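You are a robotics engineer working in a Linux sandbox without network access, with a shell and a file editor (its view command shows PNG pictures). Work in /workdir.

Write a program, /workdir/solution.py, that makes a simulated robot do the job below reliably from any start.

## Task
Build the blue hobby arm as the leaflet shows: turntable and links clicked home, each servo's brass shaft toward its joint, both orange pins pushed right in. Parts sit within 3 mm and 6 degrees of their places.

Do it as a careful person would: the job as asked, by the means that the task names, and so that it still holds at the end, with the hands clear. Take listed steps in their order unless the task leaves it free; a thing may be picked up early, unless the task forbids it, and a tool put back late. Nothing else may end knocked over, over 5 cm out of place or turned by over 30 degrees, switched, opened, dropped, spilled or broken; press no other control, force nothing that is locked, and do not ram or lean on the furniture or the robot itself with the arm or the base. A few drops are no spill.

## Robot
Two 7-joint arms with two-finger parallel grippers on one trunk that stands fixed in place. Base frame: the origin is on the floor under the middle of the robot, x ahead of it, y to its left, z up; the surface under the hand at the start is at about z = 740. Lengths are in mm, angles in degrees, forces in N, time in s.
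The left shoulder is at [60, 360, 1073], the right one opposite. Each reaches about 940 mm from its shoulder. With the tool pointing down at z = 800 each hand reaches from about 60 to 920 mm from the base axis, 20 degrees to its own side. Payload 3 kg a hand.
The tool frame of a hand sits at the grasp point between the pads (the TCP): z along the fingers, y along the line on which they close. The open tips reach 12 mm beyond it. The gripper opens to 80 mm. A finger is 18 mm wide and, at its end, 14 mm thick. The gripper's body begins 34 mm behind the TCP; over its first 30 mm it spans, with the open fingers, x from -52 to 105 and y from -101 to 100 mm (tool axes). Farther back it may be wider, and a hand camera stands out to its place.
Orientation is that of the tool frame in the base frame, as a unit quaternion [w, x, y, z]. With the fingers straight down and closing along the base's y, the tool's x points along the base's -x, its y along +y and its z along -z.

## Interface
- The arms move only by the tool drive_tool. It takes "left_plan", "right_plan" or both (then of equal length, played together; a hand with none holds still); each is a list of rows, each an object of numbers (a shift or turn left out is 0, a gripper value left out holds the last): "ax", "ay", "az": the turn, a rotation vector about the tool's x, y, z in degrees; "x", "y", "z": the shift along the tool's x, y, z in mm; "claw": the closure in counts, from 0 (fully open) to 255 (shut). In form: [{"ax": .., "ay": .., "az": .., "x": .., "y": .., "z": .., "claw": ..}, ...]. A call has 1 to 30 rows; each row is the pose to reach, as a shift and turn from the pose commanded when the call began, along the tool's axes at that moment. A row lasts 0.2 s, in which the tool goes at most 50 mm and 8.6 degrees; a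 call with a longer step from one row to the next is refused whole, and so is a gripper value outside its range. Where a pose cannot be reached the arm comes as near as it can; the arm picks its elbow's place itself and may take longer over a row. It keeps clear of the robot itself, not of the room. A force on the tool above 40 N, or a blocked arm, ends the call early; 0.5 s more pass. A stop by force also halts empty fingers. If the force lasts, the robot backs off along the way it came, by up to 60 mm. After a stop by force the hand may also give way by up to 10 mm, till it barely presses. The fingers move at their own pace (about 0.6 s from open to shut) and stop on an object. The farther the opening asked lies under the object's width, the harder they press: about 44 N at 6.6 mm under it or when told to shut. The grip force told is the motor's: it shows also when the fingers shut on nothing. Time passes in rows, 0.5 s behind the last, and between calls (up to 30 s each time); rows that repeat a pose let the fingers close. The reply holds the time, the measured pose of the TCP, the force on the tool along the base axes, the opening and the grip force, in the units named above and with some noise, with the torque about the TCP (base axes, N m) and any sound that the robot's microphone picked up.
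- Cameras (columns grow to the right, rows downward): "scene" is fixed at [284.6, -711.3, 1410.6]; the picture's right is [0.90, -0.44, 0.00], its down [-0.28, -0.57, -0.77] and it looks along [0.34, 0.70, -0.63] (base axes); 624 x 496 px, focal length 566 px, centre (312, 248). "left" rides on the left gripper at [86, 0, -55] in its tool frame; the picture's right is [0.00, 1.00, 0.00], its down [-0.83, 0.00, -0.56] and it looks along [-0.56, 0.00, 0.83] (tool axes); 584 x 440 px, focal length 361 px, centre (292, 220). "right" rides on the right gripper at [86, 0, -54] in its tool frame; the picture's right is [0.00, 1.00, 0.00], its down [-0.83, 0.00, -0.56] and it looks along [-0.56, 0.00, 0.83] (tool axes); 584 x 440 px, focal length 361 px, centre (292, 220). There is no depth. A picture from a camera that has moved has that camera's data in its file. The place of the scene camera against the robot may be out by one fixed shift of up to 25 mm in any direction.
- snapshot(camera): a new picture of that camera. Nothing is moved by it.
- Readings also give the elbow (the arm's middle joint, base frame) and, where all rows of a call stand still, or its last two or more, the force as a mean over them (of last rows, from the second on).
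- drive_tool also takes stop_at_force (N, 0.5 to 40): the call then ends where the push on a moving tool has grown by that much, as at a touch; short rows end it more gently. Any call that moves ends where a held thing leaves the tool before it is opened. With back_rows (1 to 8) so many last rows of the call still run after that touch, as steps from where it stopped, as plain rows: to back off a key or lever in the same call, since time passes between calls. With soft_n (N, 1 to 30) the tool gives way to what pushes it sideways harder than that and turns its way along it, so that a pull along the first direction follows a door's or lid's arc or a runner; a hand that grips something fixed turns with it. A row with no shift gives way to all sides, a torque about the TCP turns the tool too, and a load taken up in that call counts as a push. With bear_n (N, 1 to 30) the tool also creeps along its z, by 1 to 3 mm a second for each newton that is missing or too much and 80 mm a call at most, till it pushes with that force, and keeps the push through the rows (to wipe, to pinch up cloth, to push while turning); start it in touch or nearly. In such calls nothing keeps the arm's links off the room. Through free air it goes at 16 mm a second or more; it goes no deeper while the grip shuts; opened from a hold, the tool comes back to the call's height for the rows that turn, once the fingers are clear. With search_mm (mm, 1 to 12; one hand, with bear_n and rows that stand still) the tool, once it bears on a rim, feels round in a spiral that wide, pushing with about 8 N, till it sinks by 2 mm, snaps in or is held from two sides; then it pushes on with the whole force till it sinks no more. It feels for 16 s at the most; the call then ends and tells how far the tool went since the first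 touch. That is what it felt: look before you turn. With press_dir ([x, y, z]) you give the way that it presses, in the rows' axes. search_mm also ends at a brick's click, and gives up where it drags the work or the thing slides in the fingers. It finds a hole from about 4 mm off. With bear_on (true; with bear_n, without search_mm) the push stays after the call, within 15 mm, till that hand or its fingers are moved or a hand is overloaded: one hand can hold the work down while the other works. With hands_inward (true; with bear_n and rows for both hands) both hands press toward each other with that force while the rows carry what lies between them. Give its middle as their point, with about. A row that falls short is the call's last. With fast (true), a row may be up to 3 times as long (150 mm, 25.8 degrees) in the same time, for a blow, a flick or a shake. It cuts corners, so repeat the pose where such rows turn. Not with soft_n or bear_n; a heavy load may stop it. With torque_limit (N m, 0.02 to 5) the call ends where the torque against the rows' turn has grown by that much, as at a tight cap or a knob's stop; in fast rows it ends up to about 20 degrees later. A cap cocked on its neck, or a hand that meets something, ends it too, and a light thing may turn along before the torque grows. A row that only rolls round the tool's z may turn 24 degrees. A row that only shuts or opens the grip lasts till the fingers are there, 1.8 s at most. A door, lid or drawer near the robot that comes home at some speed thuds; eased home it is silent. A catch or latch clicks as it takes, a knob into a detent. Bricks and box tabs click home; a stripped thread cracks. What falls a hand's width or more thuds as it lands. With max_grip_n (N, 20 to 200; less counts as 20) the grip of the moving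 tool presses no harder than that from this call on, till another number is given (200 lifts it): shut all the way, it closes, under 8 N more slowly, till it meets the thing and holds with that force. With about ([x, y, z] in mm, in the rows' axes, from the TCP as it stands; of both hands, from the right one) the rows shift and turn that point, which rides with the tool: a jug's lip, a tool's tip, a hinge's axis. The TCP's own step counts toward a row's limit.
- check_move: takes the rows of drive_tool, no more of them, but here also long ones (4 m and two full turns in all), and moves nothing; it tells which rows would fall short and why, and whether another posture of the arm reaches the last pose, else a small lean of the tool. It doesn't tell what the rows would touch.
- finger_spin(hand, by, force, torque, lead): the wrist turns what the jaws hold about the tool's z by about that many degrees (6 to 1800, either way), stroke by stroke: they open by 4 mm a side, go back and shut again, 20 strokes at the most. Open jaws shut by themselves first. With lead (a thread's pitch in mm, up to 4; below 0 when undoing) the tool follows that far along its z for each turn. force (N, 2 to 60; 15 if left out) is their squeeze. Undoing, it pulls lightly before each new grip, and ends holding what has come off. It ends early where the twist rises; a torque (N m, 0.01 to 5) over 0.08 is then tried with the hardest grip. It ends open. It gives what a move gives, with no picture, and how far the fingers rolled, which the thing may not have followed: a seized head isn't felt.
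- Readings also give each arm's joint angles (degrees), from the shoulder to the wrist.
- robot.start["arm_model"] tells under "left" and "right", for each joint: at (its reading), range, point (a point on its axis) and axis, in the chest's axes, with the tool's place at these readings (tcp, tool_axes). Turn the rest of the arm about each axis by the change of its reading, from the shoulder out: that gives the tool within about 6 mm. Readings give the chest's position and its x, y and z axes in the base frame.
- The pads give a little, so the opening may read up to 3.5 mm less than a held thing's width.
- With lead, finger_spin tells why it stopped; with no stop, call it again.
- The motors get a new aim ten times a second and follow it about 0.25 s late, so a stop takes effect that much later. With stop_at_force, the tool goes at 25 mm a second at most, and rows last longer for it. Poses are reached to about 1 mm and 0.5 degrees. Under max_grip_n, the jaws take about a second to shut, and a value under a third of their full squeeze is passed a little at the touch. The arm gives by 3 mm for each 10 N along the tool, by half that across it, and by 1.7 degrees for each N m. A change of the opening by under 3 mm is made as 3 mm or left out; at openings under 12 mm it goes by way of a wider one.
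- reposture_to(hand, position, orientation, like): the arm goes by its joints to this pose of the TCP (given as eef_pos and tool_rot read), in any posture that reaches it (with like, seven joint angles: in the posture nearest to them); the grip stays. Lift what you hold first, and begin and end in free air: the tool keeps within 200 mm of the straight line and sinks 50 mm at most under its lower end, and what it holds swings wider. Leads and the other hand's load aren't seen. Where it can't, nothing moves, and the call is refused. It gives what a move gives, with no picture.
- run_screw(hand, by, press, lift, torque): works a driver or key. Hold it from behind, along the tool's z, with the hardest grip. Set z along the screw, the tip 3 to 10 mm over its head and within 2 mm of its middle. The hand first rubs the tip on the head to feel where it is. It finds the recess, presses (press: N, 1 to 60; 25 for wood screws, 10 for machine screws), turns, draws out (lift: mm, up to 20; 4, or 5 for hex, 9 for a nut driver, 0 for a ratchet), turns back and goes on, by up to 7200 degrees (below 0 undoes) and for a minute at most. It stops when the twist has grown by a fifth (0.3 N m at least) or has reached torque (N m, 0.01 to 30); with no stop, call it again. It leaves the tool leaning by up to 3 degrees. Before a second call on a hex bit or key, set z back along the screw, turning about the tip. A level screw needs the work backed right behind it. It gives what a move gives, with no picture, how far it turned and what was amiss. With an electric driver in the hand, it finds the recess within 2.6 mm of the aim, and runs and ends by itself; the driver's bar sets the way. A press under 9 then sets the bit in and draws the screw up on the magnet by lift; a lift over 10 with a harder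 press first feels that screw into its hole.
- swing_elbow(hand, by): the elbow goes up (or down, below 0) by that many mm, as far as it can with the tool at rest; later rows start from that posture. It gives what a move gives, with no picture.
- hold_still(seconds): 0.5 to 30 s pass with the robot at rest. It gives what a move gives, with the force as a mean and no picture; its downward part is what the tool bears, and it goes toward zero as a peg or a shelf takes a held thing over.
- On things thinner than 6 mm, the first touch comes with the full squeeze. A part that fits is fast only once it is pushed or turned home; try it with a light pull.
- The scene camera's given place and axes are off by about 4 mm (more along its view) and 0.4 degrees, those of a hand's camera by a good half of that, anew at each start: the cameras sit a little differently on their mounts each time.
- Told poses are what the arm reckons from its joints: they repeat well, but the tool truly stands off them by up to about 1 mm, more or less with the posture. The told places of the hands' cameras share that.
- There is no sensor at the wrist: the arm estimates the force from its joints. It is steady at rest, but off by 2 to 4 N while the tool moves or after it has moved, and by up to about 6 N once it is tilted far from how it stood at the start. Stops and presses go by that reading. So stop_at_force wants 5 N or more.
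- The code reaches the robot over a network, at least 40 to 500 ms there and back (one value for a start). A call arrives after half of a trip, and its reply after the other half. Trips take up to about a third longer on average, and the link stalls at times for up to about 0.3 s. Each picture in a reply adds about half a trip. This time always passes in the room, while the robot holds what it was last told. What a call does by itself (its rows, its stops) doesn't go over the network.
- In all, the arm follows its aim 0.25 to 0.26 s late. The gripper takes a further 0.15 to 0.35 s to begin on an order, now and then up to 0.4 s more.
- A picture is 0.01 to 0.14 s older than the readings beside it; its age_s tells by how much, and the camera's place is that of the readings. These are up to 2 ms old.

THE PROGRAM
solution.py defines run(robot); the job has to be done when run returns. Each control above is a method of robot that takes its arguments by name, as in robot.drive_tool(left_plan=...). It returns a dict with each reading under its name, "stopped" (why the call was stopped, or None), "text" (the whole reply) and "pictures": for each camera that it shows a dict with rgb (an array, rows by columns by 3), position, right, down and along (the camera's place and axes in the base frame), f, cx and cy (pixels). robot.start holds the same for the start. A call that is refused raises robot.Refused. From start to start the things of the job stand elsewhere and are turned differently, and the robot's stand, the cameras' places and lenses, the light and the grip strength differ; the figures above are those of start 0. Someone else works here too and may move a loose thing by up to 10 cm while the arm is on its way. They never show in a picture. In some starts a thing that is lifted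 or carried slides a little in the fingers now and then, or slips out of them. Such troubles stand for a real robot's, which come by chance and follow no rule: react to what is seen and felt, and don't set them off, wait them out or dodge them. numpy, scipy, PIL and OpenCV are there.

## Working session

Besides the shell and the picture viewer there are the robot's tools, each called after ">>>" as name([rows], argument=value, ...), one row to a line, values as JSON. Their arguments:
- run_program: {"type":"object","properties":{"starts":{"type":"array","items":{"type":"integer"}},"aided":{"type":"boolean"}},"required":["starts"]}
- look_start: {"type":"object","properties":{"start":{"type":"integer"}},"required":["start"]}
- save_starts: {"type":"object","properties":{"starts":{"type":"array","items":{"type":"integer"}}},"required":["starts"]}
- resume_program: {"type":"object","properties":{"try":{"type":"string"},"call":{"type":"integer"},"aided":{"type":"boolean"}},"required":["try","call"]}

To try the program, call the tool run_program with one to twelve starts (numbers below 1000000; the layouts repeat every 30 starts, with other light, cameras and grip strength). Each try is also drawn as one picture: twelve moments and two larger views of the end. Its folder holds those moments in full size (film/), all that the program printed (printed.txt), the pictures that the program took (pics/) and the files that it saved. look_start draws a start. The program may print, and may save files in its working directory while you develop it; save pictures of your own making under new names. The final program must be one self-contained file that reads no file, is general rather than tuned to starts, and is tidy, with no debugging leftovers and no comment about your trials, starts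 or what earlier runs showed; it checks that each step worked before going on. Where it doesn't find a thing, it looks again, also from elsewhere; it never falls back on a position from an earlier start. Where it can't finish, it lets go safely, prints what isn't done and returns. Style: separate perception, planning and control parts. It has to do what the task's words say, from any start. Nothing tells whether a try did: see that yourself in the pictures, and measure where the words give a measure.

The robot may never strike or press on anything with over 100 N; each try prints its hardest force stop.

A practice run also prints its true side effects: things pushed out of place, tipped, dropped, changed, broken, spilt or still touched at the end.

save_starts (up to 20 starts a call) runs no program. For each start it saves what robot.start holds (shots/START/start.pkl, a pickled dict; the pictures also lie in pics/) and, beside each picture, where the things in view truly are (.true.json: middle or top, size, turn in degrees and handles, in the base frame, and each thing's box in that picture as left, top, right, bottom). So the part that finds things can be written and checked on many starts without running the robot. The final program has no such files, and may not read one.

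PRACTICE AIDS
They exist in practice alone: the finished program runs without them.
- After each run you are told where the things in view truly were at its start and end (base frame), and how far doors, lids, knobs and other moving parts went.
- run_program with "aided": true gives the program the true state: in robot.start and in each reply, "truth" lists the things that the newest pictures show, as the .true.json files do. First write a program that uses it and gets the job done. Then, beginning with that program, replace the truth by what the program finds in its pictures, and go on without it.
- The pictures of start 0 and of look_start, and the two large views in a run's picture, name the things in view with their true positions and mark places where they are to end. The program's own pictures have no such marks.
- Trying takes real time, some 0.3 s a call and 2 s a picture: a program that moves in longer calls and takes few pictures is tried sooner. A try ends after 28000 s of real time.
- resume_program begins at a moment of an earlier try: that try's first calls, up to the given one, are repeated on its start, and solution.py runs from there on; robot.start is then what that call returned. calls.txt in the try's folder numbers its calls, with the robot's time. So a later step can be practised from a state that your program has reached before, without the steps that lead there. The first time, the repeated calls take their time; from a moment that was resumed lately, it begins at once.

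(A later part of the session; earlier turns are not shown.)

```bash
cd /workdir; sed -n 295,330p src/j_build.py; cat src/i_machine.py
```

```text
            self.close_on(taker, grip, goal, -Access.RETREAT * goal[:3, 2], opening)
        machine.set_opening(giver, self.grip.opening(Handover.SPARE))
        self.take(taker, self.load.kind, grip)
        self.draw_back(giver, -Access.RETREAT * machine.tool(giver)[:3, 2])
        self.check_load()

    def set_aside(self, thing, views):
        """Moves a loose thing to a bare spot; returns whether there was a way to pick it up."""
        space = self.space(thing)
        for find_picks in (self.planner.picks, self.planner.rough_picks):
            picks = find_picks(space, thing)
            picks = varied(picks, 24) if len(picks) > 120 else picks
            layings = self.planner.layings(space, thing, [pick.grip for pick in picks], HANDS, self.scene.base)
            plan = best_of(pairings(picks, layings))
            if plan:
                self.grasp(thing, plan.chosen[0], views)
                self.lay_down()
                return True
        return False


SEARCH = lifted(np.vstack([(0, 0), circle(0.9, 6)[[0, 3, 1, 4, 2, 5]], circle(1.8, 8, 0.5)]), 0)


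class Fitter(Handler):
    """Puts parts into their seats, presses them home and checks them."""

    def joint_points(self, step, part):
        """Points on a part and on its parent near the place where they meet."""
        points = np.vstack([part.probes, self.scene.parent(step).probes])
        order = np.argsort(np.linalg.norm(points - self.scene.seat(step)[:3, 3], axis=1))
        return points[order[:len(points) * 2 // 3]]

    def line_up(self, step, fitting, hands):
        """Brings the load straight before its seat, by sight; returns the tool's pose at which it is in."""
        machine, hand, parent = self.machine, self.holder, self.scene.parent(step)


# =============================================================== CONTROL


class Trouble(Exception):
    """Something did not go as planned."""


def rows_to(start, goal, pace, ending):
    """The rows that lead straight from one pose to another, slowly over so many mm at the end."""
    move = inverse(start) @ goal
    step = np.concatenate([move[:3, 3], Rotation.from_matrix(move[:3, :3]).as_rotvec(degrees=True)])
    length = max(np.linalg.norm(step[:3]), 2.5 * np.linalg.norm(step[3:]), 0.01)
    ending = min(ending, length)
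    marks = [*np.linspace(0, length - ending, math.ceil((length - ending) / pace) + 1)[1:],
             *np.linspace(length - ending, length, math.ceil(ending / 1.5) + 1)[1:], length, length]
    return [dict(zip(("x", "y", "z", "ax", "ay", "az"), (step * mark / length).tolist())) for mark in marks]


class Machine:
    """The robot's arms, jaws and cameras, with poses as the rigs correct them."""

    def __init__(self, robot):
        self.robot, self.readings = robot, dict(robot.start)
        self.arms = {hand: Arm(robot.start, hand) for hand in HANDS}
        self.rigs = {hand: Rig(inverse(self.told_tool(hand)) @ told_camera(robot.start["pictures"][hand]))
                     for hand in HANDS}
        self.landings, self.popped = {hand: [] for hand in HANDS}, False

    def call(self, control, **arguments):
        try:
            reply = getattr(self.robot, control)(**arguments)
        except self.robot.Refused as refusal:
            raise Trouble(f"the robot refused a move: {refusal}") from None
        self.readings.update(reply)
        self.popped |= "pop" in reply["text"]
        return reply

    def told_tool(self, hand):
        turned = Rotation.from_quat(np.roll(self.readings[hand + "_tool_rot"], -1))
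        return pose(turned.as_matrix(), self.readings[hand + "_eef_pos"])

    def tool(self, hand):
        return self.rigs[hand].true_tool(self.told_tool(hand))

    def eye(self, hand):
        return (self.tool(hand) @ self.rigs[hand].mount)[:3, 3]

    def joints(self, hand):
        return np.radians(self.readings[hand + "_joint angles"])

    def opening(self, hand):
        return float(np.clip(self.readings[hand + "_grip_width"], 0, 80))

    @property
    def was_stopped(self):
        return bool(self.readings.get("stopped"))

    def force(self, hand):
        return np.array(self.readings[hand + "_ft_force"])

    def picture(self, hand):
        return self.call("snapshot", camera=hand)["pictures"][hand]

    def drive(self, hand, rows, **how):
        return self.call("drive_tool", **{hand + "_plan": rows}, **how)

    def set_opening(self, hand, opening):
        self.drive(hand, [{"claw": round(255 * (1 - opening / 80))}] * 2)

    def glide(self, hand, goal, pace=12, ending=0, **how):
        """Moves the tool straight to a nearby pose. The arm lands a little beside its aim, each time
        otherwise, so the move starts from where the last few landings put it on average."""
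        start, landings = self.tool(hand), self.landings[hand]
        if landings:
            start[:3, 3] = np.mean(landings, 0)
        stopped = self.drive(hand, rows_to(start, goal, pace, ending), **how)["stopped"]
        moved = [] if stopped else [landing + (goal - start)[:3, 3] for landing in landings[-3:]]
        self.landings[hand] = moved + [self.tool(hand)[:3, 3]]

    def feel(self, hand, goal, force=7, ending=14):
        """Glides gently, and stops at a touch; returns how far short of the goal the tool is."""
        self.glide(hand, goal, 5, ending, stop_at_force=force)
        return np.linalg.norm((self.tool(hand) - goal)[:3, 3])

    def nudge(self, hand, offset):
        self.landings[hand] = []
        return self.drive(hand, rows_to(np.eye(4), shift(offset @ self.tool(hand)[:3, :3]), 4, 0))

    def creep(self, hand, goal, way, limit, unloaded):
        """Takes the tool along a way in small steps, till it is at a pose, something snaps in or it pushes with the
        limit. It steers for the pose, but gives way to a clear push from the side. Returns how far it was told to
        go, and whether something snapped."""
        gone, snapped = np.zeros(3), False
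        while not snapped and gone @ way < 70:
            felt, offset = self.force(hand) - unloaded, (goal - self.tool(hand))[:3, 3]
            push, sideways = -felt @ way, across(felt, way)
            if offset @ way < 0.3 or push > limit:
                break
            if push < 2 and np.linalg.norm(sideways) < 2.5:
                aside = 0.35 * beyond(across(offset, way), 0.2)
            elif push < 4 < np.linalg.norm(sideways):
                aside = 0.6 * unit(sideways)
                goal = slid(goal, aside)
            else:
                aside = 0.2 * beyond(sideways, 4)
            step = np.clip(0.4 * offset @ way, 0.6, 1.2) * way + np.clip(aside, -0.6, 0.6)
            reply = self.nudge(hand, step)
            gone, snapped = gone + step, "snap" in reply["text"]
            if reply["stopped"]:
                return np.zeros(3), snapped
        return gone, snapped

    def lean(self, hand, force):
        """Bears straight down, and keeps doing so till the hand is moved."""
        self.drive(hand, [{}] * 10, bear_n=force, bear_on=True, press_dir=(-Z @ self.tool(hand)[:3, :3]).tolist())
        self.landings[hand] = []

    def reposture(self, hand, goal, joints):
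        """Has the robot take an arm to a told pose by its joints; returns whether it agreed to."""
        turned = np.roll(Rotation.from_matrix(goal[:3, :3]).as_quat(), 1)
        self.landings[hand] = []
        try:
            reply = self.call("reposture_to", hand=hand, position=goal[:3, 3].tolist(),
                              orientation=turned.tolist(), like=np.degrees(joints).tolist())
        except Trouble:
            return False
        if reply["stopped"]:
            raise Trouble(f"the {hand} arm stopped: {reply['stopped']}")
        return True

    def travel(self, mover, tool, joints, insist=False):
        """Takes an arm through free air to a pose, in the posture nearest to these joints; if it must, also by
        a tight way. A stage that the robot refuses is halved. Returns whether there was a way."""
        arm, hand = mover.arm, mover.arm.hand
        last = arm.solve(tool[None], joints, ease=False, margin=3)[0][0]
        path = mover.path(last) or (mover.tight_path(last) if insist else None)
        if path is None:
            return False
        stages = [stage for start, end in zip([mover.joints] + path, path) for stage in mover.stages(start, end)]
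        refusals = 0
        while stages and refusals < 3:
            goal = arm.forward(stages[0])[0][0] if stages[1:] else shift(self.rigs[hand].offset) @ tool
            if self.reposture(hand, goal, stages[0]):
                del stages[0]
            else:
                stages.insert(0, (self.joints(hand) + stages[0]) / 2)
                refusals += 1
        return not stages
```

```bash
cd /workdir; cat src/c_kit.py; cat dev/hooks.py; cat dev/mk.sh
```

```text
# ================================================= THE KIT AND THE HANDS
# In a part's own frame z is up, x is the way that the finished arm points and
# y runs along the pins. A pin's own z runs from its head to its tip.

TABLE = 740.0
WOOD, BLUE, NAVY, BLACK, ORANGE, GREY, WHITE, BRASS, METAL, OTHER = range(10)


class Kind:
    """A sort of thing. A site is a place for the pads: (middle, closing axis, width, cost)."""

    def __init__(self, name, solids, sites=(), turns=1, reversible=False, upright=False):
        self.name, self.shape, self.sites, self.upright = name, Shape(solids), sites, upright
        self.half_turns = [shift(self.shape.centre) @ turn(axis, 180) @ shift(-self.shape.centre) for axis in (X, Y, Z)]
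        self.symmetries = np.array([side @ turn(Z, 360 * i / turns) for i in range(turns)
                                    for side in [np.eye(4)] + self.half_turns[:reversible]])

    @cached_property
    def skin(self):
        return self.shape.skin(max(2.5, self.shape.radius / 25))

    @cached_property
    def patches(self):
        """Some points of the skin for each of its colours."""
        colours = self.skin[2]
        groups = [np.flatnonzero(colours == colour) for colour in set(colours) - {OTHER}]
        chosen = np.concatenate([group[spread(self.skin[0][group], 250)] for group in groups])
        return [part[chosen] for part in self.skin]

    @cached_property
    def probes(self):
        """A few points just off the skin."""
        points, normals, _ = self.skin
        return (points + 0.5 * normals)[spread(points, 48)]

    @cached_property
    def mass_centre(self):
        inner = np.random.default_rng(0).uniform(self.shape.low, self.shape.high, (20000, 3))
        return inner[self.shape.depth(inner) < 0].mean(0)

    def laid(self, ups):
        """Poses on a level top at z = 0 with these directions up, less those that are alike."""
        kept = []
        for up, apart in ups:
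            if all((self.symmetries[:, :3, :3] @ up @ old).max() < math.cos(math.radians(min(apart, spacing)))
                   for old, spacing in kept):
                kept.append((up, apart))
        turned = [pose(Rotation.align_vectors([Z], [up])[0].as_matrix()) for up, _ in kept]
        return np.array([shift(0, 0, -apply(rest, self.shape.corners)[:, 2].min()) @ rest for rest in turned])

    @cached_property
    def rests(self):
        """The poses in which it lies still on a level top, and first the one in which it is used."""
        centre, ups = self.mass_centre, [(Z, 6)]
        faces = np.unique(ConvexHull(self.shape.corners).equations.round(3), axis=0)
        for face in faces[np.argsort(-(faces[:, :3] @ centre + faces[:, 3]))]:
            foot = centre - face[:3] * (face[:3] @ centre + face[3])
            if (faces[:, :3] @ foot + faces[:, 3]).max() < 0.02 and not self.upright:
                ups.append((unit(-face[:3]), 14))
        return self.laid(ups)

    @cached_property
    def firm_rests(self):
        """The rests from which it does not tip easily."""
        firm = []
        for rest in self.rests:
            corners, centre = apply(rest, self.shape.corners), apply(rest, self.mass_centre)
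            feet = corners[corners[:, 2] < 0.4, None, :2] + circle(0.1, 4)
            edges = ConvexHull(feet.reshape(-1, 2)).equations
            firm.append(-(edges[:, :2] @ centre[:2] + edges[:, 2]).max() > 0.2 * centre[2])
        return self.rests[firm]

    def rests_firmly(self, up):
        return (self.firm_rests[:, 2, :3] @ np.swapaxes(self.symmetries[:, :3, :3], 1, 2) @ up).max() > 0.99

    @cached_property
    def leanings(self):
        """Poses in which it may lean on something."""
        return self.laid([(up, 9) for up in sphere(60 + round(1.5 * self.shape.radius))])

    def apart(self, a, b):
        """How far the shape's corners lie apart at the most, between a pose and each of some others."""
        corners = self.shape.low + (self.shape.high - self.shape.low) * np.array(list(np.ndindex(2, 2, 2)))
        moved = apply(b, corners)[..., None, :, :] - apply(a @ self.symmetries, corners)
        return np.linalg.norm(moved, axis=-1).max(-1).min(-1)


class Thing:
    """One thing of a kind, at a pose."""

    def __init__(self, kind, where):
        self.kind, self.pose = kind, where

    @property
    def body(self):
        return self.kind.shape, self.pose

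    @property
    def centre(self):
        return apply(self.pose, self.kind.shape.centre)

    @property
    def probes(self):
        return apply(self.pose, self.kind.probes)


def base_solids():
    solids = rod(45.9, 0, 4.2, BLUE, sides=32) + tube(14.6, 17.4, 4, 10.9, BLUE)
    post = box((23.05, 33.3), 11.8, (4, 19.9), BLUE) + box((29.7, 33.3), 11.8, (19.9, 23.8), BLUE)
    for angle in (45, 135, 225, 315):
        solids += placed(turn(Z, angle), post)
    for x in (-39, 39):
        solids += placed(shift(x, 0, 0), rod(3.8, 4, 6.8, METAL, sides=8))
    return solids


def clevis(floor):
    """Two cheeks with the socket for a link's tenon between them."""
    solids = []
    for side in (-1, 1):
        solids += cheek(31.7, floor, floor + 30, (side * 7.47, side * 12.88), BLUE, OTHER)
        solids += box((side * 10.47, side * 15.85), 14.94, (floor, floor + 17.85), BLUE)
    return solids


def tenon():
    body, hole = cheek(19.85, 0.6, 30, (-6.9, 6.9), BLUE, OTHER)
    return [body, hole]


def slotted(length, slot, width):
    """A beam along z with a slot through it."""
    solids = box(width, 13.8, (0, slot[0]), BLUE)
    for side in (-1, 1):
        solids += box((side * 2.28, side * width / 2), 13.8, slot, BLUE)
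    return solids + (box(width, 13.8, (slot[1], length), BLUE) if length > slot[1] else [])


def turntable_solids():
    return (rod(41.8, 0.2, 5.8, BLUE, sides=32) + placed(shift(0, -15.82, 0), clevis(5.9))
            + walls(26.8, (-3, 38.25), 21.05, (0.38, 35.4), (5.8, 14.75), BLUE))


def upper_arm_solids():
    head = (box(31.7, 25.76, (79.05, 88), BLUE) + clevis(88) + box(18.6, (12.88, 42.8), (95.1, 98), BLUE)
            + walls(18.6, (12.88, 42.8), 13.05, (16.03, 39.98), (98, 106.85), BLUE))
    beam = placed(shift(3.1, 0, 40) @ turn(Y, 27.85), slotted(50, (11.9, 50), 16.65))
    return tenon() + beam + placed(shift(28, 0, 0), head)


def forearm_solids():
    beam = placed(shift(5, 0, 31.05) @ turn(Y, 90), slotted(65.1, (12.9, 57), 15.75))
    wrist = (box(18.35, 16.55, (21.2, 25), BLUE) + walls(18.35, 16.55, 12.9, 10.9, (25, 39), BLUE)
             + box((9.17, 25.45), 16.55, (21.2, 32.95), BLUE))
    return tenon() + beam + placed(shift(79.27, 0, 0), wrist)


def finger_socket(floor, colour):
    return (walls(15.4, 15.4, 9.93, 9.93, (floor, floor + 10), colour)
            + box((7.7, 16.9), 13.7, (floor, floor + 10), colour))


def palm_solids():
    solids = (box(12, 10, (1.5, 14.4), BLUE) + box((-7.9, 10.7), 17.9, (14.4, 18.9), BLUE)
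              + box((10.7, 26.45), 23.5, (11.8, 18.9), BLUE) + box((10.65, 35.45), 59.75, (8.1, 11.8), BLUE)
              + box((-6.85, 15.8), 11.3, (18.9, 36.3), NAVY) + box((-4, 13), 9.3, (35.5, 36.35), WHITE))
    for y in (-22, 22):
        solids += placed(shift(18.55, y, 0), finger_socket(11.8, BLUE))
    return solids


def finger_solids():
    return (box(9, 9, (1.5, 10.1), BLUE) + box((-6.7, 16.75), 12.6, (10.1, 25.3), BLUE)
            + box((16.75, 47.7), 3.7, (10.1, 25.3), BLUE))


def servo_solids(size, label, shaft, colour):
    """A servo with its label on top and its brass shaft toward -y."""
    (width, length, height), (level, radius, out) = size, shaft
    boss = rod(2 * radius, length / 2, length / 2 + 1.2, colour, sides=8)
    return (box(width, length, (0, height), colour) + box(*label, (height - 1, height + 0.05), WHITE)
            + placed(shift(0, 0, level) @ UPRIGHT, boss + rod(radius, length / 2 + 1.2, out, BRASS, sides=8)))


def pin_solids():
    return (prism(circle(7.97 / math.cos(math.pi / 8), 8, 0.5), -16, 0, ORANGE)
            + rod(3.95, 0, 23.2, ORANGE, sides=8) + rod(3.95, 23.2, 25, ORANGE, tip_radius=2.5, sides=8))


def link_stand_solids():
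    solids = box(320, 56, (0, 5), GREY) + box((42, 56), 14, (5, 26), GREY) + box((134, 147), 17, (5, 13), GREY)
    for x, top in ((-132.5, 23), (-30, 21)):
        solids += placed(shift(x, 0, 0), walls(27, 21, 21, 15, (5, top), GREY))
    return solids + placed(shift(122, 0, 0), walls(18.6, 16.8, 13, 11, (5, 15), GREY))


def finger_stand_solids():
    return box(62, 84, (0, 5), GREY) + [solid for y in (-24, 24)
                                        for solid in placed(shift(-15, y, 0), finger_socket(5, GREY))]


def leaflet_solids():
    """A sheet that leans back, toward +y, over its foot plate."""
    wedge = plate([(0, 0), (193, 0), (135, 265)], (-210, 210), WHITE)[0]
    (foot, back, top), (far_foot, far_back, far_top) = wedge.bottom, wedge.top
    wedge.lines = [np.array([back, foot, top, far_top, far_foot, far_back]), np.array([foot, far_foot])]
    return placed(turn(Z, 90), [wedge])


LEAFLET = Kind("leaflet", leaflet_solids(), upright=True)
BASE = Kind("base", base_solids(), turns=2, upright=True)
LINK_STAND = Kind("link stand", link_stand_solids(), upright=True)
FINGER_STAND = Kind("finger stand", finger_stand_solids(), upright=True)
MOTOR = Kind("base motor",
             rod(13.95, 0.5, 18.4, METAL) + rod(4.3, 18.4, 20.4, METAL, sides=8)
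             + rod(2.45, 20.4, 29.6, BRASS, sides=8),
             [((0, 0, 18), Y, 28, 0), ((0, 0, 13), Y, 28, 1)], turns=24)
RING = Kind("ring bearing",
            tube(22, 24, 0, 9.9, METAL) + tube(24, 26.9, 0, 9.9, BLACK) + tube(26.9, 28.85, 0, 9.9, METAL),
            [((0, 0, 11), Y, 58, 0)], turns=24, reversible=True)
TURNTABLE = Kind("turntable", turntable_solids(),
                 [((0, -15.8, 36), Y, 26, 0), ((0, -15.8, 42), Y, 26, 0.3), ((0, -15.8, 20), X, 32, 1)]
                 + [((x, y, 3), Z, 6, 2) for x in (-30, 30) for y in (-17, 17)] + [((0, 20, 10), X, 27, 2)])
LARGE_SERVO = Kind("large servo", servo_solids((19.5, 33.5, 39.7), (14.1, (-10, 13.9)), (29.8, 2.8, 19), BLACK),
                   [((0, 2, 29), X, 20, 0), ((0, 0, 20), X, 20, 0.5), ((0, 0, 14), Y, 34, 2), ((0, 0, 20), Z, 40, 2)])
SMALL_SERVO = Kind("small servo", servo_solids((11.65, 22.75, 23.4), (8.5, (-6.1, 10.1)), (17.5, 1.75, 13.9), NAVY),
                   [((0, 1, 20.5), X, 12, 0), ((0, 0, 12), X, 12, 1), ((0, 0, 11.7), Z, 24, 2)]
                   + [((x, -1, z), Y, 26, 3) for x, z in ((0, 14), (-3.5, 11), (3.5, 11))])
ACROSS_BEAM = turn(Y, 27.85)[:3, 0]
UPPER_ARM = Kind("upper arm", upper_arm_solids(),
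                 [((x, 0, z), Y, 14, 0) for x, z in ((10, 53), (13.5, 60), (17, 66))]
                 + [((x, 0, z), ACROSS_BEAM, 17, 0.5) for x, z in ((10, 53), (15, 62))]
                 + [((28, 0, z), Y, 26, 0.5) for z in (85, 120)] + [((28, 0, z), X, 32, 1) for z in (90, 112)]
                 + [((0, 0, z), axis, width, 1) for z in (10, 24) for axis, width in ((Y, 14), (X, 20))]
                 + [((28, 34, 101), X, 19, 2), ((28, 34, 101), Z, 12, 2), ((28, 15, 101), Y, 56, 2)])
FOREARM = Kind("forearm", forearm_solids(),
               [((x, 0, 32), Y, 14, x / 40) for x in (16, 27, 40, 55)] + [((x, 0, 29), Y, 17, 2.5) for x in (79, 96)]
               + [((x, 0, 31), Z, 16, x / 40) for x in (23, 35, 47, 58)]
               + [((79, 0, 30.1), Z, 18, 2.5), ((99, 0, 27), Z, 12, 3), ((0, 0, 10), X, 20, 1), ((0, 0, 14), Y, 14, 1)])
PALM = Kind("gripper palm", palm_solids(),
            [((2, 0, 33), Y, 11.6, 0), ((4.5, 0, 32), X, 23, 0.5), ((22, 0, 17), Y, 60, 1.5)]
            + [((23, y, 17), X, 25, 2.5) for y in (-24, 24)] + [((22, y, 15), Z, 14, 2.5) for y in (-24, 24)])
FINGER = Kind("gripper finger", finger_solids(),
              [((10, 0, 21), Y, 13, 0), ((0, 0, 19), Y, 13, 0.3), ((38, 0, 18), Y, 4, 3), ((20.5, 0, 19), X, 55, 3),
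               ((30, 0, 17.7), Z, 15.5, 2), ((41, 0, 17.7), Z, 15.5, 2.5), ((15, 0, 17.7), Z, 15.5, 2)])
PIN = Kind("joint pin", pin_solids(), [((0, 0, -10), Y, 16, 0), ((-4, 0, -10), Y, 16, 0.2)], turns=8)


class Step:
    """A step of the leaflet: a part goes along its way into a seat on an earlier part, which it passes closely for
    the depth. The jaws take it to within the shortfall; the fingertips push on the button. If it has a catch,
    the click is the force that is enough for that; else the part is only eased in, with the touch."""

    def __init__(self, kind, parent, seat, depth, button, click=0, way=-Z, shortfall=0.0):
        self.kind, self.parent, self.seat, self.depth, self.click = kind, parent, seat, depth, click
        self.button, self.way, self.shortfall = np.array(button, float), way, shortfall
        self.levers = parent in (UPPER_ARM, FOREARM, PALM)
        self.touch = 5.5 if not self.levers else 4.0 if parent is UPPER_ARM and kind is not PIN else 3.0

    def cost(self, hand):
        """Work high on the arm levers at the turntable's catch; the left hand is best placed to hold it down."""
        return 2.0 * (self.levers and hand == "left")


ALONG_Y = turn(X, -90)
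HOLD_DOWN_SPOTS = [lifted(scale * np.array([(-29, 0), (-27, -16), (-25, 18)]), 5.8) for scale in (1, 1.18)]
STEPS = [Step(MOTOR, BASE, shift(0, 0, 5), 8, (0, 0, 29.6)),
         Step(RING, BASE, shift(0, 0, 20), 4, (0, 25, 10)),
         Step(TURNTABLE, BASE, shift(0, 0, 30), 5, (0, -10, 52), click=31),
         Step(LARGE_SERVO, TURNTABLE, shift(0, 17.9, 6), 18, (0, 3, 40)),
         Step(UPPER_ARM, TURNTABLE, shift(0, -15.82, 6), 46, (28, 0, 134), click=29, shortfall=1),
         Step(PIN, TURNTABLE, shift(0, -28.8, 36) @ ALONG_Y, 25, (0, 0, -16), way=Z, shortfall=6),
         Step(FOREARM, UPPER_ARM, shift(28, 0, 88), 46, (27, 0, 38.9), click=23, shortfall=2),
         Step(PIN, UPPER_ARM, shift(28, -13, 118) @ ALONG_Y, 25, (0, 0, -16), way=Z, shortfall=6),
         Step(SMALL_SERVO, UPPER_ARM, shift(28, 28, 99.3), 20, (0, 3, 23.4), shortfall=0.5),
         Step(PALM, FOREARM, shift(79.27, 0, 25), 14, (2, 0, 36.3), shortfall=0.5),
         Step(FINGER, PALM, shift(18.55, 22, 12), 10, (0, 0, 25.3), shortfall=0.8),
         Step(FINGER, PALM, shift(18.55, -22, 12), 10, (0, 0, 25.3), shortfall=0.8)]

PAD_MIDDLE, EMPTY_JAWS = 2.6, 0.8


def jaw_solids(opening):
    knee = np.array([(8, -6), (10, -34), (26, -34), (26, -22), (14.5, -4)]) + (opening / 2, 0)
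    jaw = (box(17.6, (opening / 2, opening / 2 + 14), (-6.5, 11.7), OTHER)
           + placed(turn(Z, 90), plate(knee, (-10.5, 10.5), OTHER)))
    return jaw + placed(turn(Z, 180), jaw)


def body_solids():
    """The gripper's body with its box, its camera and the wrist behind it."""
    return (plate([(-32, -95), (32, -95), (21, -34), (-21, -34)], (-102, 102), OTHER)
            + box(70, 204, (-155, -95), OTHER) + rod(48, -262, -100, OTHER, sides=8)
            + box((-52, -20), 36, (-82, -44), OTHER) + box((20, 80), 14, (-98, -70), OTHER)
            + plate([(74, -65), (86, -85), (114, -69), (101, -46)], (-15, 15), OTHER))


@lru_cache(None)
def jaw_shape(opening):
    return Shape(jaw_solids(opening))


@lru_cache(None)
def hand_shape(opening):
    return Shape(jaw_solids(opening) + body_solids())


@lru_cache(None)
def hand_points(opening):
    """Points on a hand, and the room that each of them needs."""
    jaws, body = jaw_shape(opening), Shape(body_solids())
    tips = np.vstack([jaws.corners, jaws.skin(4.5)[0]])
    front, back = np.vstack([body.corners, body.creases[0][::5], body.skin(9)[0]]), body.skin(22)[0]
    front, back = front[front[:, 2] > -62], np.vstack([body.corners, body.creases[0][::12], back])
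    back = back[back[:, 2] <= -62]
    room = np.concatenate([np.full(len(part), need) for part, need in ((tips, 1.2), (front, 4), (back, 8))])
    return np.vstack([tips, front, back]).astype(np.float32), room


# ---------------------------------------------------------------- dev hooks
import pickle, time, os, traceback, builtins
from PIL import Image
KINDS = {k.name: k for k in list(globals().values()) if isinstance(k, Kind)}
LOG = open('log.txt', 'w'); CALLS = [0]; T0 = time.time(); SHORT = []; NPIC = [0]; BUILDER = [None]
np.set_printoptions(precision=2, suppress=True, linewidth=200)
def log(*a): builtins.print(f'[{CALLS[0]} {time.time()-T0:.0f}s]', *a, file=LOG, flush=True)
def print(*a): log('PRINT', *a); SHORT.append(f'{CALLS[0]}:' + ' '.join(map(str, a)).replace('Trying again: ', '')); troubles()
NTROUBLE = [0]; MAX_TROUBLES = 99
def troubles():
    NTROUBLE[0] += 1
    if NTROUBLE[0] >= MAX_TROUBLES: raise KeyboardInterrupt
def tilt(T): return round(math.degrees(math.acos(np.clip(-T[2, 2], -1, 1))))
def wrap(cls, name, after=None, before=None):
    f = getattr(cls, name)
    def g(self, *a, **k):
        if before: before(self, *a, **k)
        r = f(self, *a, **k)
        if after: after(self, r, *a, **k)
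        return r
    setattr(cls, name, g)
def _call(self, r, control, **k):
    CALLS[0] += 1
    if control == 'snapshot': return
    h = k.get('hand') or ('left' if 'left_plan' in k else 'right')
    extra = [l for l in r['text'].split('\n') if not l.startswith(('time_s', 'left', 'right', 'chest'))]
    if control == 'drive_tool' or extra or r['stopped']:
        log('   ', control[:5], h[0], {a: b for a, b in k.items() if a in ('stop_at_force', 'bear_n', 'search_mm')}, r[h + '_eef_pos'], 'F', r[h + '_ft_force'], 'w', r[h + '_grip_width'], '|'.join(extra).replace('the force on the tool changed by as much as was asked','TOUCH').replace('the commanded pose is now the measured one','')[:260])
wrap(Machine, 'call', _call)
_plain_call = Machine.call
def _logged_call(self, control, **k):
    try: return _plain_call(self, control, **k)
    except Trouble as t: log('REFUSED', str(t)[:400]); raise
Machine.call = _logged_call
def overlay(name, views, items, bodies):
    ims = []
    for v in views:
        im = cv2.resize((255 * (v.rgb / 255.) ** 0.8).astype(np.uint8), None, fx=1.5, fy=1.5, interpolation=cv2.INTER_CUBIC)
        for (kind, where), col in zip(items, ((255, 0, 0), (0, 255, 0), (255, 255, 0))):
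            p, _ = v.lines(kind.shape, where, bodies + [(k.shape, w) for k, w in items if w is not where])
            for u, w in ((v.project(apply(where, p))[0] + .5) * 1.5 - .5): cv2.circle(im, (round(u), round(w)), 0, col, -1)
        ims.append(im[::-1, ::-1])
    if ims: Image.fromarray(np.hstack(ims)).save(f'o{CALLS[0]:03d}_{name}.jpg', quality=88)
def mtext(m): return 'None' if m is None else f'sup {m.support:.2f} {[round(float(s.support()),2) for s in m.sightings]} like {m.likeness:.2f} n {m.lines} wob {[np.abs(s.wobble[:3]).max().round(1).item() for s in m.sightings]}'
def delta(a, b, c): return (step_between(a, b, c) * [1, 1, 1, 57.3, 57.3, 57.3]).round(1).tolist()
OLD = {}
def _review(self, m, thing, views):
    log('review', thing.kind.name, mtext(m), delta(OLD['p'], thing.pose, thing.centre)); overlay('review', views, [(thing.kind, thing.pose)], self.bodies(thing))
wrap(Scene, 'review', _review, lambda self, thing, views: OLD.update(p=thing.pose))
wrap(Scene, 'anchor', lambda self, m, parent, views, bodies: (log('anchor', parent.kind.name, mtext(m), delta(OLD['p'], parent.pose, parent.centre)), OLD.update(parent=parent)), lambda self, parent, *a: OLD.update(p=parent.pose))
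def _jaws(self, m, load, views, wobble):
    log('in_jaws', mtext(m), delta(OLD['p'], load.pose, np.zeros(3))); par = OLD.get('parent') or self.base
    overlay('jaws', views, [(load.kind, m.pose), (par.kind, par.pose)], self.bodies(par))
wrap(Scene, 'in_jaws', _jaws, lambda self, load, *a: OLD.update(p=load.pose))
wrap(Scene, 'search', lambda self, t, kind, *a: log('search', kind.name, t and ((t.centre - self.base.centre).round(), t.pose[2, :3])))
_mis = misplacement
def misplacement(step, seat, where):
    r = _mis(step, seat, where); log('misplacement out/aside/angle', np.array(r)); return r
def _measure(self, out, step, part, views):
    par = self.parent(step); overlay('measure', views, [(part.kind, part.pose), (par.kind, par.pose)], self.bodies(par, part))
    if out is None: log('NOT SEEN IN SEAT')
wrap(Scene, 'standing_out', _measure)
def acc(a): return f'{a.arm.hand} grip {a.grip.tool[:3,3].round()} w{a.grip.width}{" ROUGH"*a.grip.is_rough} tilt {tilt(a.tool)} open {a.opening} cost {a.cost:.1f}+{a.extra:.1f} at {a.tool[:3,3].round(1)}'
wrap(Handler, 'grasp', None, lambda self, thing, pick, views: log('GRASP', thing.kind.name, acc(pick)))
wrap(Fitter, 'fit', None, lambda self, step, f: log('FIT', step.kind.name, acc(f)))
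wrap(Builder, 'line_up', lambda self, g, *a: log('goal', (shift(self.machine.rigs[self.holder].offset) @ g)[:3, 3].round(1)))
wrap(Builder, 'press', None, lambda self, step, part, f: log('PRESS', step.kind.name))
wrap(Builder, 'click_again', None, lambda self: (log('CLICK AGAIN'), SHORT.append('RECLICK')))
wrap(Builder, 'poke', lambda self, t, hand, *a: log('poke', hand, None if t is None else (tilt(t), t[:3, 3].round(1))))
wrap(Handler, 'lay_down', None, lambda self: (log('LAY DOWN'), SHORT.append('lay ' + self.load.kind.name)))
wrap(Handler, 'hand_over', None, lambda self, h: (log('HANDOVER', acc(h.taker), h.where[:3, 3].round()), SHORT.append('handover')))
def state(b):
    sc = b.scene
    return dict(start={k: v for k, v in b.machine.robot.start.items() if k not in ('truth',)}, rigs={h: r.__dict__ for h, r in b.machine.rigs.items()},
                things=[(t.kind.name, t.pose) for t in sc.things], built={STEPS.index(s): sc.things.index(t) for s, t in sc.built.items()}, good=sc.good, readings={k: v for k, v in b.machine.readings.items() if k not in ('pictures', 'truth')},
                load=b.load and (b.holder, b.load.kind.name, b.load.pose, b.grip.width, b.grip.is_rough), in_the_way=[sc.things.index(t) for t in b.in_the_way if t in sc.things], last_seen={k.name: v for k, v in b.last_seen.items()})
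def checkpoint(b, *a, **k):
    st = state(b); st['start'] = OLD.setdefault('start', {k: v for k, v in st['start'].items() if k != 'pictures'}); st['clutter'] = OLD['clutter']
    pickle.dump(st, open(f'cp{CALLS[0]:03d}.pkl', 'wb')); log('CHECKPOINT')
def _survey(self, views):
    views = OLD.pop('views')
    c = dict(self.scene.clutter.__dict__); c['distance'] = np.minimum(c['distance'], 1e4).astype(np.float16)
    pickle.dump(c, open('clutter.pkl', 'wb')); OLD['clutter'] = os.path.abspath('clutter.pkl'); checkpoint(self)
    log('base', self.scene.base.pose[:3, 3], 'good', self.scene.good, 'missing', [k.name for k in self.scene.missing()], 'views', len(views))
    if SAVE_VIEWS: pickle.dump([(v.rgb, v.focal, v.centre, v.told_tool, v.opening, [h for h in HANDS if self.machine.rigs[h] is v.rig][0]) for v in views], open('views.pkl', 'wb'))
wrap(Observer, 'survey', _survey)
wrap(Builder, 'advance', None, checkpoint)
wrap(Builder, 'crowded', lambda self, r: log('crowded', [t.kind.name for t in r]))
def restore(b, path):
    import glob
    st = pickle.load(open(path, 'rb')); sc = b.scene = Scene.__new__(Scene); b.unseen = None
    sc.things = [Thing(KINDS[n], p) for n, p in st['things']]; sc.base = sc.things[0]; sc.built = {STEPS[s]: sc.things[i] for s, i in (st['built'].items() if isinstance(st['built'], dict) else enumerate(st['built'][1:]))}; sc.good = st['good']
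    cl = st['clutter'] if os.path.exists(st['clutter']) else os.path.join(os.path.dirname(path), 'clutter.pkl')
    sc.clutter = Clutter.__new__(Clutter); sc.clutter.__dict__ = pickle.load(open(cl, 'rb')); sc.clutter.distance = sc.clutter.distance.astype(np.float32)
    OLD['clutter'], OLD['start'] = os.path.abspath(cl), st['start']
    for h in HANDS: b.machine.rigs[h].__dict__ = st['rigs'][h]
    if st['load']: b.take(st['load'][0], KINDS[st['load'][1]], Grip(inverse(st['load'][2]), st['load'][3], 0, *st['load'][4:]))
    b.in_the_way = [sc.things[i] for i in st.get('in_the_way', [])]
    b.last_seen = {KINDS[n]: v for n, v in st['last_seen'].items()}
    return st
_run = run
def run(robot):
    try:
        if RESUME:
            st = pickle.load(open(RESUME, 'rb')); CALLS[0] = int(os.path.basename(RESUME)[2:-4])
            b = Builder.__new__(Builder); now = dict(robot.start)
            class R:
                start = {**st['start'], **now, 'arm_model': st['start']['arm_model'], 'chest position': st['start']['chest position'],
                         'pictures': {h: dict(right=X, down=Y, along=Z, position=X) for h in HANDS}}
                def __getattr__(self, n): return getattr(robot, n)
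            Builder.__init__(b, R()); restore(b, RESUME)
            EXPERIMENT(b) if EXPERIMENT else (b.assemble(), b.withdraw())
        elif ONLY_SURVEY: Builder(robot).survey()
        else: _run(robot)
    except KeyboardInterrupt: pass
    except Exception:
        log(traceback.format_exc()); SHORT.append(traceback.format_exc()[-200:])
    builtins.print(f'{CALLS[0]} calls {time.time()-T0:.0f}s;', '; '.join(SHORT)[-900:])
RESUME = EXPERIMENT = None; ONLY_SURVEY = SAVE_VIEWS = False
wrap(Scene, 'straightening', lambda self, m, kind: log('straighten', round(math.degrees(math.atan2(m[1, 0], m[0, 0])), 1)))
def _creep(self, r, hand, goal, way, limit, unloaded):
    off = (goal - self.tool(hand))[:3, 3]; log('CREEP', f'{off @ way:.1f}/{np.linalg.norm(across(off, way)):.1f}', (self.force(hand) - unloaded).round(1).tolist(), 'snap' * r[1])
wrap(Machine, 'creep', _creep)

_plain_build = Builder.build
def _build(self):
    try: _plain_build(self)
    except Trouble: raise
    except Exception: log(traceback.format_exc()); SHORT.append(traceback.format_exc()[-200:]); raise
Builder.build = _build

wrap(Scene, 'map_clutter', None, lambda self, views: OLD.update(views=views))
#!/bin/bash
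# usage: mk.sh [python lines appended]
cd /workdir; cat src/*.py dev/hooks.py > solution.py; for l in "$@"; do echo "$l" >> solution.py; done; python3 -m py_compile solution.py && wc -l solution.py
```

```bash
cd /workdir; sed -n 850,970p runs/049_start147/calls.txt | cut -c1-220; ls runs/049_start147 | head; cat runs/049_start147/printed.txt | head -20
```

```text
850 1860.2 s drive_tool
851 1862.3 s reposture_to
852 1864.0 s reposture_to
853 1868.2 s reposture_to
854 1868.6 s snapshot
855 1869.2 s snapshot
856 1874.0 s drive_tool
857 1878.4 s reposture_to
858 1879.7 s reposture_to
859 1882.2 s drive_tool
860 1885.1 s drive_tool
861 1886.8 s drive_tool
862 1888.7 s drive_tool
863 1890.2 s drive_tool
864 1891.7 s drive_tool
865 1893.2 s drive_tool
866 1894.7 s drive_tool
867 1896.2 s drive_tool
868 1897.7 s drive_tool
869 1899.2 s drive_tool
870 1900.7 s drive_tool
871 1902.1 s drive_tool
872 1903.6 s drive_tool
873 1905.1 s drive_tool
874 1907.3 s drive_tool
875 1908.8 s drive_tool
876 1910.3 s drive_tool
877 1911.8 s drive_tool
878 1913.3 s drive_tool
879 1917.2 s drive_tool
880 1918.7 s drive_tool
881 1922.8 s drive_tool
882 1925.7 s drive_tool
883 1930.1 s reposture_to
884 1932.4 s reposture_to
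885 1935.1 s drive_tool
886 1941.6 s reposture_to
887 1943.1 s reposture_to
888 1943.5 s snapshot
889 1946.0 s drive_tool
890 1947.7 s drive_tool
891 1949.4 s drive_tool
892 1950.9 s drive_tool
893 1952.4 s drive_tool
894 1953.9 s drive_tool
895 1955.4 s drive_tool
896 1956.9 s drive_tool
897 1958.4 s drive_tool
898 1959.8 s drive_tool
899 1961.3 s drive_tool
900 1962.8 s drive_tool
901 1964.3 s drive_tool
902 1965.8 s drive_tool
903 1967.4 s drive_tool
904 1968.8 s drive_tool
905 1970.3 s drive_tool
906 1971.8 s drive_tool
907 1973.3 s drive_tool
908 1974.8 s drive_tool
909 1977.3 s drive_tool
910 1979.6 s drive_tool
911 1982.5 s drive_tool
912 1984.5 s reposture_to
913 1987.3 s reposture_to
914 1987.7 s snapshot
915 1990.2 s drive_tool
916 1991.9 s drive_tool
917 1993.6 s drive_tool
918 1995.1 s drive_tool
919 1996.6 s drive_tool
920 1998.1 s drive_tool
921 1999.5 s drive_tool
922 2001.0 s drive_tool
923 2002.5 s drive_tool
924 2004.0 s drive_tool
925 2005.5 s drive_tool
926 2007.0 s drive_tool
927 2008.5 s drive_tool
928 2010.0 s drive_tool
929 2011.5 s drive_tool
930 2013.6 s drive_tool
931 2015.9 s drive_tool
932 2019.2 s drive_tool
933 2021.5 s reposture_to
934 2021.9 s snapshot
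935 2026.2 s drive_tool
936 2028.5 s reposture_to
937 2030.8 s reposture_to
938 2033.3 s drive_tool
939 2036.2 s drive_tool
940 2038.5 s drive_tool
941 2040.2 s drive_tool
942 2041.9 s drive_tool
943 2043.4 s drive_tool
944 2044.9 s drive_tool
945 2046.4 s drive_tool
946 2047.9 s drive_tool
947 2049.4 s drive_tool
948 2051.0 s drive_tool
949 2052.5 s drive_tool
950 2054.0 s drive_tool
951 2055.4 s drive_tool
952 2056.9 s drive_tool
953 2058.4 s drive_tool
954 2059.9 s drive_tool
955 2061.4 s drive_tool
956 2062.9 s drive_tool
957 2064.3 s drive_tool
958 2066.7 s drive_tool
959 2068.9 s drive_tool
960 2071.8 s drive_tool
961 2074.1 s reposture_to
962 2076.4 s reposture_to
963 2078.6 s reposture_to
964 2078.9 s snapshot
965 2083.6 s reposture_to
966 2083.9 s snapshot
967 2088.3 s reposture_to
968 2088.7 s snapshot
969 2093.9 s reposture_to
970 2094.4 s snapshot
calls.txt
film
film.png
pics
printed.txt
solution.py
Trying again: the gripper finger is not in its seat.
Trying again: the large servo is not in its seat.
Trying again: the large servo is not where it was.
Trying again: the large servo is nowhere to be seen.
Trying again: the large servo is nowhere to be seen.
Trying again: the large servo is not where it was.
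Trying again: the large servo is not where it was.
Trying again: the large servo is nowhere to be seen.
Trying again: the large servo is nowhere to be seen.
Trying again: the large servo is nowhere to be seen.
Trying again: the large servo is nowhere to be seen.
Trying again: the large servo is nowhere to be seen.
Trying again: the large servo is not where it was.
Trying again: the large servo is nowhere to be seen.
Trying again: the large servo is nowhere to be seen.
Trying again: the large servo is nowhere to be seen.
Trying again: the large servo is not where it was.
Trying again: the large servo is nowhere to be seen.
Trying again: the large servo is not where it was.
Not done: the large servo could not be fitted. Still to be fitted: large servo, gripper finger, gripper finger.
```

```bash
cd /workdir; cat src/ff_scene.py; ls runs/050_start147/*.pkl | tr '\n' ' '
```

```text
def spreads(millimetres, degrees):
    return np.array([millimetres] * 3 + [math.radians(degrees)] * 3)


ARM_WOBBLE, NO_WOBBLE = spreads(0.8, 0.25), spreads(0.08, 0.04)
PLAY = 2  # degrees that a part turns in a socket


def find_base(views):
    """The base, with its screws across the robot's line of sight, or None if the views do not show it plainly.
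    The cameras need not be calibrated, since each view is matched by itself."""
    field = Field(views, [BLUE], [], (300, -500, TABLE), np.array([1000, 400, TABLE + 30]), 2.5)
    spots, base, most = lifted(np.vstack([(0, 0), circle(6, 6), circle(12, 10)]), 0), None, 4.5
    for _ in range(6):
        for guess in field.candidates(BASE, True)[:1]:
            field.rule_out(apply(guess, template_of(BASE).filled[0]), 45)
            matches = [max((Match(BASE, shift(guess[:3, 3] + spot) @ turn(Z, -90), [view], [], reach=6)
                            for spot in spots), key=lambda match: match.merit) for view in views]
            merits = np.array([match.merit * match.is_sound for match in matches])
            merit = np.linalg.norm(np.sort(merits)[-2:])
            if merit > most:
                base, most = Thing(BASE, matches[merits.argmax()].pose), merit
    return base


def misplacement(step, seat, where):
    """How far a part stands out of its seat, how far it is off to the side, and by what angle it is turned."""
    kind = step.kind
    local = inverse(seat) @ where @ kind.symmetries
    local = local[angle_between(local, np.eye(4)).argmin()]
    offset = apply(local, kind.shape.centre) - kind.shape.centre
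    angle = angle_between(local, np.eye(4)) if len(kind.symmetries) == 1 else np.degrees(np.arccos(min(local[2, 2], 1)))
    return -offset @ step.way, np.linalg.norm(np.cross(offset, step.way)), angle


class Scene:
    """What is known of the table: the things on it, the part that each step has built in, and the clutter."""

    EXPECTED = (LEAFLET, LEAFLET, TURNTABLE, LINK_STAND, FINGER_STAND, UPPER_ARM, FOREARM, PALM, FINGER, FINGER,
                LARGE_SERVO, SMALL_SERVO, RING, MOTOR, PIN, PIN)

    def __init__(self, base, good):
        """A match counts as good if that share of its lines fits."""
        self.base, self.things, self.built, self.clutter, self.good = base, [base], {}, None, good

    def bodies(self, *without):
        return [thing.body for thing in self.things if thing not in without]

    def loose(self, kind=None):
        return [thing for thing in self.things
                if thing not in self.built.values() and thing.kind.sites and kind in (None, thing.kind)]

    def part(self, kind):
        return next(thing for thing in [self.base, *self.built.values()] if thing.kind is kind)

    def parent(self, step):
        return self.part(step.parent)

    def seat(self, step):
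        return self.parent(step).pose @ step.seat

    def unbuild(self, step):
        """Counts the part of a step as loose again, and so those that sit on it."""
        self.built = {each: part for each, part in self.built.items()
                      if each is not step and each.parent is not step.kind}

    def places(self):
        """Where the part of each step belongs, reckoned from the base."""
        seats, places = {BASE: self.base.pose}, {}
        for step in STEPS:
            places[step] = seats[step.kind] = seats[step.parent] @ step.seat
        return places

    def straightening(self, step):
        """The move that turns the parent of a step within the play of its own socket, till it points to the middle
        of the places of all that it carries."""
        own = next(each for each in STEPS if each.kind is step.parent)
        middles = [apply(place, each.kind.shape.centre) for each, place in self.places().items()
                   if each.parent is step.parent]
        seat = self.seat(own)
        ways = apply(inverse(seat), np.mean(middles, 0)), (inverse(seat) @ self.parent(step).pose)[:3, 0]
        aim, heading = [math.degrees(math.atan2(y, x)) for x, y, _ in ways]
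        return seat @ turn(Z, np.clip(aim, -PLAY, PLAY) - heading) @ inverse(seat)

    def missing(self):
        kinds = list(self.EXPECTED)
        for thing in self.things[1:]:
            kinds.remove(thing.kind)
        return kinds

    def search(self, kind, views, area=None):
        """Adds a thing of the kind that the views show in the area, if there is one, and returns it."""
        middle = self.base.centre[:2]
        whole = middle + (((100, -950), (420, 350)) if kind is LEAFLET else ((-400, -480), (300, 290)))
        low, high = whole if area is None else np.clip(area, *whole)
        match = locate(kind, views, self.bodies(), low, high, self.good)
        if match:
            self.things.append(Thing(kind, match.pose))
            if self.clutter:
                self.clutter.explain(self.things[-1].body)
        return match and self.things[-1]

    def map_clutter(self, views):
        middle = self.base.centre[:2]
        self.clutter = Clutter(views, self.bodies(), middle - (420, 720), middle + (320, 300))

    def review(self, thing, views):
        """Corrects the pose of a loose thing, which may also be the other way round, from close
        views. Returns the match, or None if they do not show it there."""
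        kind, bodies = thing.kind, self.bodies(thing)
        twins = kind.half_turns if kind in (LARGE_SERVO, SMALL_SERVO) else []
        how = {"slack": spreads(1.2, 2), "wobble": ARM_WOBBLE}
        guesses = [thing.pose @ twin for twin in [np.eye(4), *twins]]
        guesses.append(refine(kind, thing.pose, views[-1:], bodies, **how)[0])
        best = max((Match(kind, guess, views, bodies, **how) for guess in guesses), key=lambda match: match.merit)
        if not best.is_sound:
            return None
        thing.pose = best.pose
        return best

    def anchor(self, parent, views, bodies):
        """Corrects the views' cameras by where they show a built part."""
        slack = spreads(*{BASE: (0.02, 0.02), PALM: (0.6, 2)}.get(parent.kind, (0.6, 0.7)))
        match = Match(parent.kind, parent.pose, views, self.bodies(parent) + bodies, slack=slack, wobble=ARM_WOBBLE)
        parent.pose = match.pose
        for view in views:
            view.correct(match.pose @ inverse(match.as_seen(view)))
        return match

    def in_jaws(self, load, views, wobble):
        """Corrects where the load sits in the hand of the first view, also if it has slid. Returns the match."""
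        kind, tool = load.kind, views[0].tool
        axes, lever = tool[:3, :3], apply(tool, load.centre) - tool[:3, 3]
        rates = np.block([[axes, np.cross(axes.T, lever).T], [np.zeros((3, 3)), axes]])
        slack = rates @ np.diag([2, 0.5, 2, *np.radians([1, 4, 1])]) ** 2 @ rates.T
        slides = [np.eye(4)] + [shift(x, 0, z) @ turn(Y, angle) for angle in (0, -10, 10, -22, 22)
                                for x, z in [(0, 0), *circle(6, 6)]][1:]
        best = None
        for slide in slides:
            match = Match(kind, tool @ slide @ load.pose, views, self.bodies(), slack=slack, wobble=wobble)
            best = match if best is None or match.merit > best.merit else best
            if best.support > self.good or not best.lines:
                break
        if best.is_sound:
            load.pose = inverse(tool) @ best.as_seen(views[0])
        return best

    def standing_out(self, step, part, views):
        """Corrects the pose of a part that was put in. Returns how far it stands out of its seat, or None if the
        views do not show it in it."""
        self.anchor(self.parent(step), views, [])
        seat = self.seat(step)
        home, way = pose(part.pose[:3, :3], seat[:3, 3]), seat[:3, :3] @ step.way
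        guesses = [part.pose] + [shift(-out * way) @ home for out in (0, 3, 6, 9)]
        match = max((Match(part.kind, guess, views, self.bodies(part), slack=spreads(2, 3), wobble=NO_WOBBLE)
                     for guess in guesses), key=lambda match: match.merit)
        if not match.is_sound:
            return None
        part.pose = match.pose
        out, aside, angle = misplacement(step, seat, part.pose)
        return out if aside < 2.5 and angle < (5 if out < 1 else 9) else None
runs/050_start147/clutter.pkl runs/050_start147/cp058.pkl runs/050_start147/cp074.pkl runs/050_start147/cp094.pkl runs/050_start147/cp106.pkl runs/050_start147/cp136.pkl runs/050_start147/cp151.pkl runs/050_start147/cp178.pkl runs/050_start147/cp189.pkl runs/050_start147/cp253.pkl runs/050_start147/cp264.pkl runs/050_start147/cp302.pkl runs/050_start147/cp316.pkl runs/050_start147/cp411.pkl runs/050_start147/cp430.pkl runs/050_start147/cp510.pkl runs/050_start147/cp526.pkl runs/050_start147/cp542.pkl runs/050_start147/cp645.pkl runs/050_start147/cp660.pkl runs/050_start147/cp739.pkl runs/050_start147/cp755.pkl runs/050_start147/cp799.pkl runs/050_start147/cp812.pkl runs/050_start147/cp853.pkl runs/050_start147/cp864.pkl runs/050_start147/cp901.pkl runs/050_start147/cp914.pkl runs/050_start147/cp951.pkl 
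```

```bash
cd /workdir; ls runs/049_start147/pics | grep png | awk -F_ '$1>=890 && $1<=1040' | tr '\n' ' '; grep -n "FIT\|GRASP\|HANDOVER\|PRINT" runs/050_start147/log.txt | tail -12 | cut -c1-200
```

```text
1028_right.png 1030_right.png 1032_right.png 1034_right.png 1039_right.png 899_right.png 901_right.png 903_right.png 905_right.png 908_right.png 916_right.png 917_left.png 951_right.png 977_right.png 998_right.png 419:[542 618s] FIT forearm right grip [41.  0. 34.] w14 tilt 30 open 28 cost 0.4+0.2 at [604.2 -54.4 900.8]
517:[651 748s] GRASP joint pin right grip [-10.   0. -12.] w16 tilt 15 open 30 cost 0.3+0.5 at [ 578.3 -180.5  758.3]
525:[660 754s] FIT joint pin right grip [-10.   0. -12.] w16 tilt 15 open 30 cost 0.6+0.3 at [572.9 -13.  905. ]
595:[747 856s] GRASP small servo right grip [ 0.  1. 23.] w12 tilt 0 open 26 cost 0.2+0.2 at [435.1 -76.5 763.2]
603:[755 862s] FIT small servo right grip [ 0.  1. 23.] w12 tilt 0 open 26 cost 0.2+0.8 at [632.9 -13.3 899.6]
647:[804 922s] GRASP gripper palm right grip [ 2.  0. 40.] w11.6 tilt 15 open 26 cost 0.2+0.3 at [ 660.7 -324.2  779.5]
655:[812 927s] FIT gripper palm right grip [ 2.  0. 40.] w11.6 tilt 0 open 26 cost 0.1+0.3 at [604.5 -94.1 929.9]
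694:[857 983s] GRASP gripper finger right grip [20.  0. 29.] w55 tilt 12 open 69 cost 0.4+0.8 at [ 787.1 -232.6  764.5]
702:[864 988s] FIT gripper finger right grip [20.  0. 29.] w55 tilt 0 open 69 cost 0.1+0.2 at [ 626.1 -132.2  930.8]
739:[906 1041s] GRASP gripper finger right grip [10.  0. 24.] w13 tilt 12 open 27 cost 0.6+0.2 at [ 475.6 -279.5  761.9]
747:[914 1047s] FIT gripper finger right grip [10.  0. 24.] w13 tilt 0 open 27 cost 0.4+0.8 at [ 582.1 -121.7  925.9]
795:[990 1144s] PRINT The arm is built.
```

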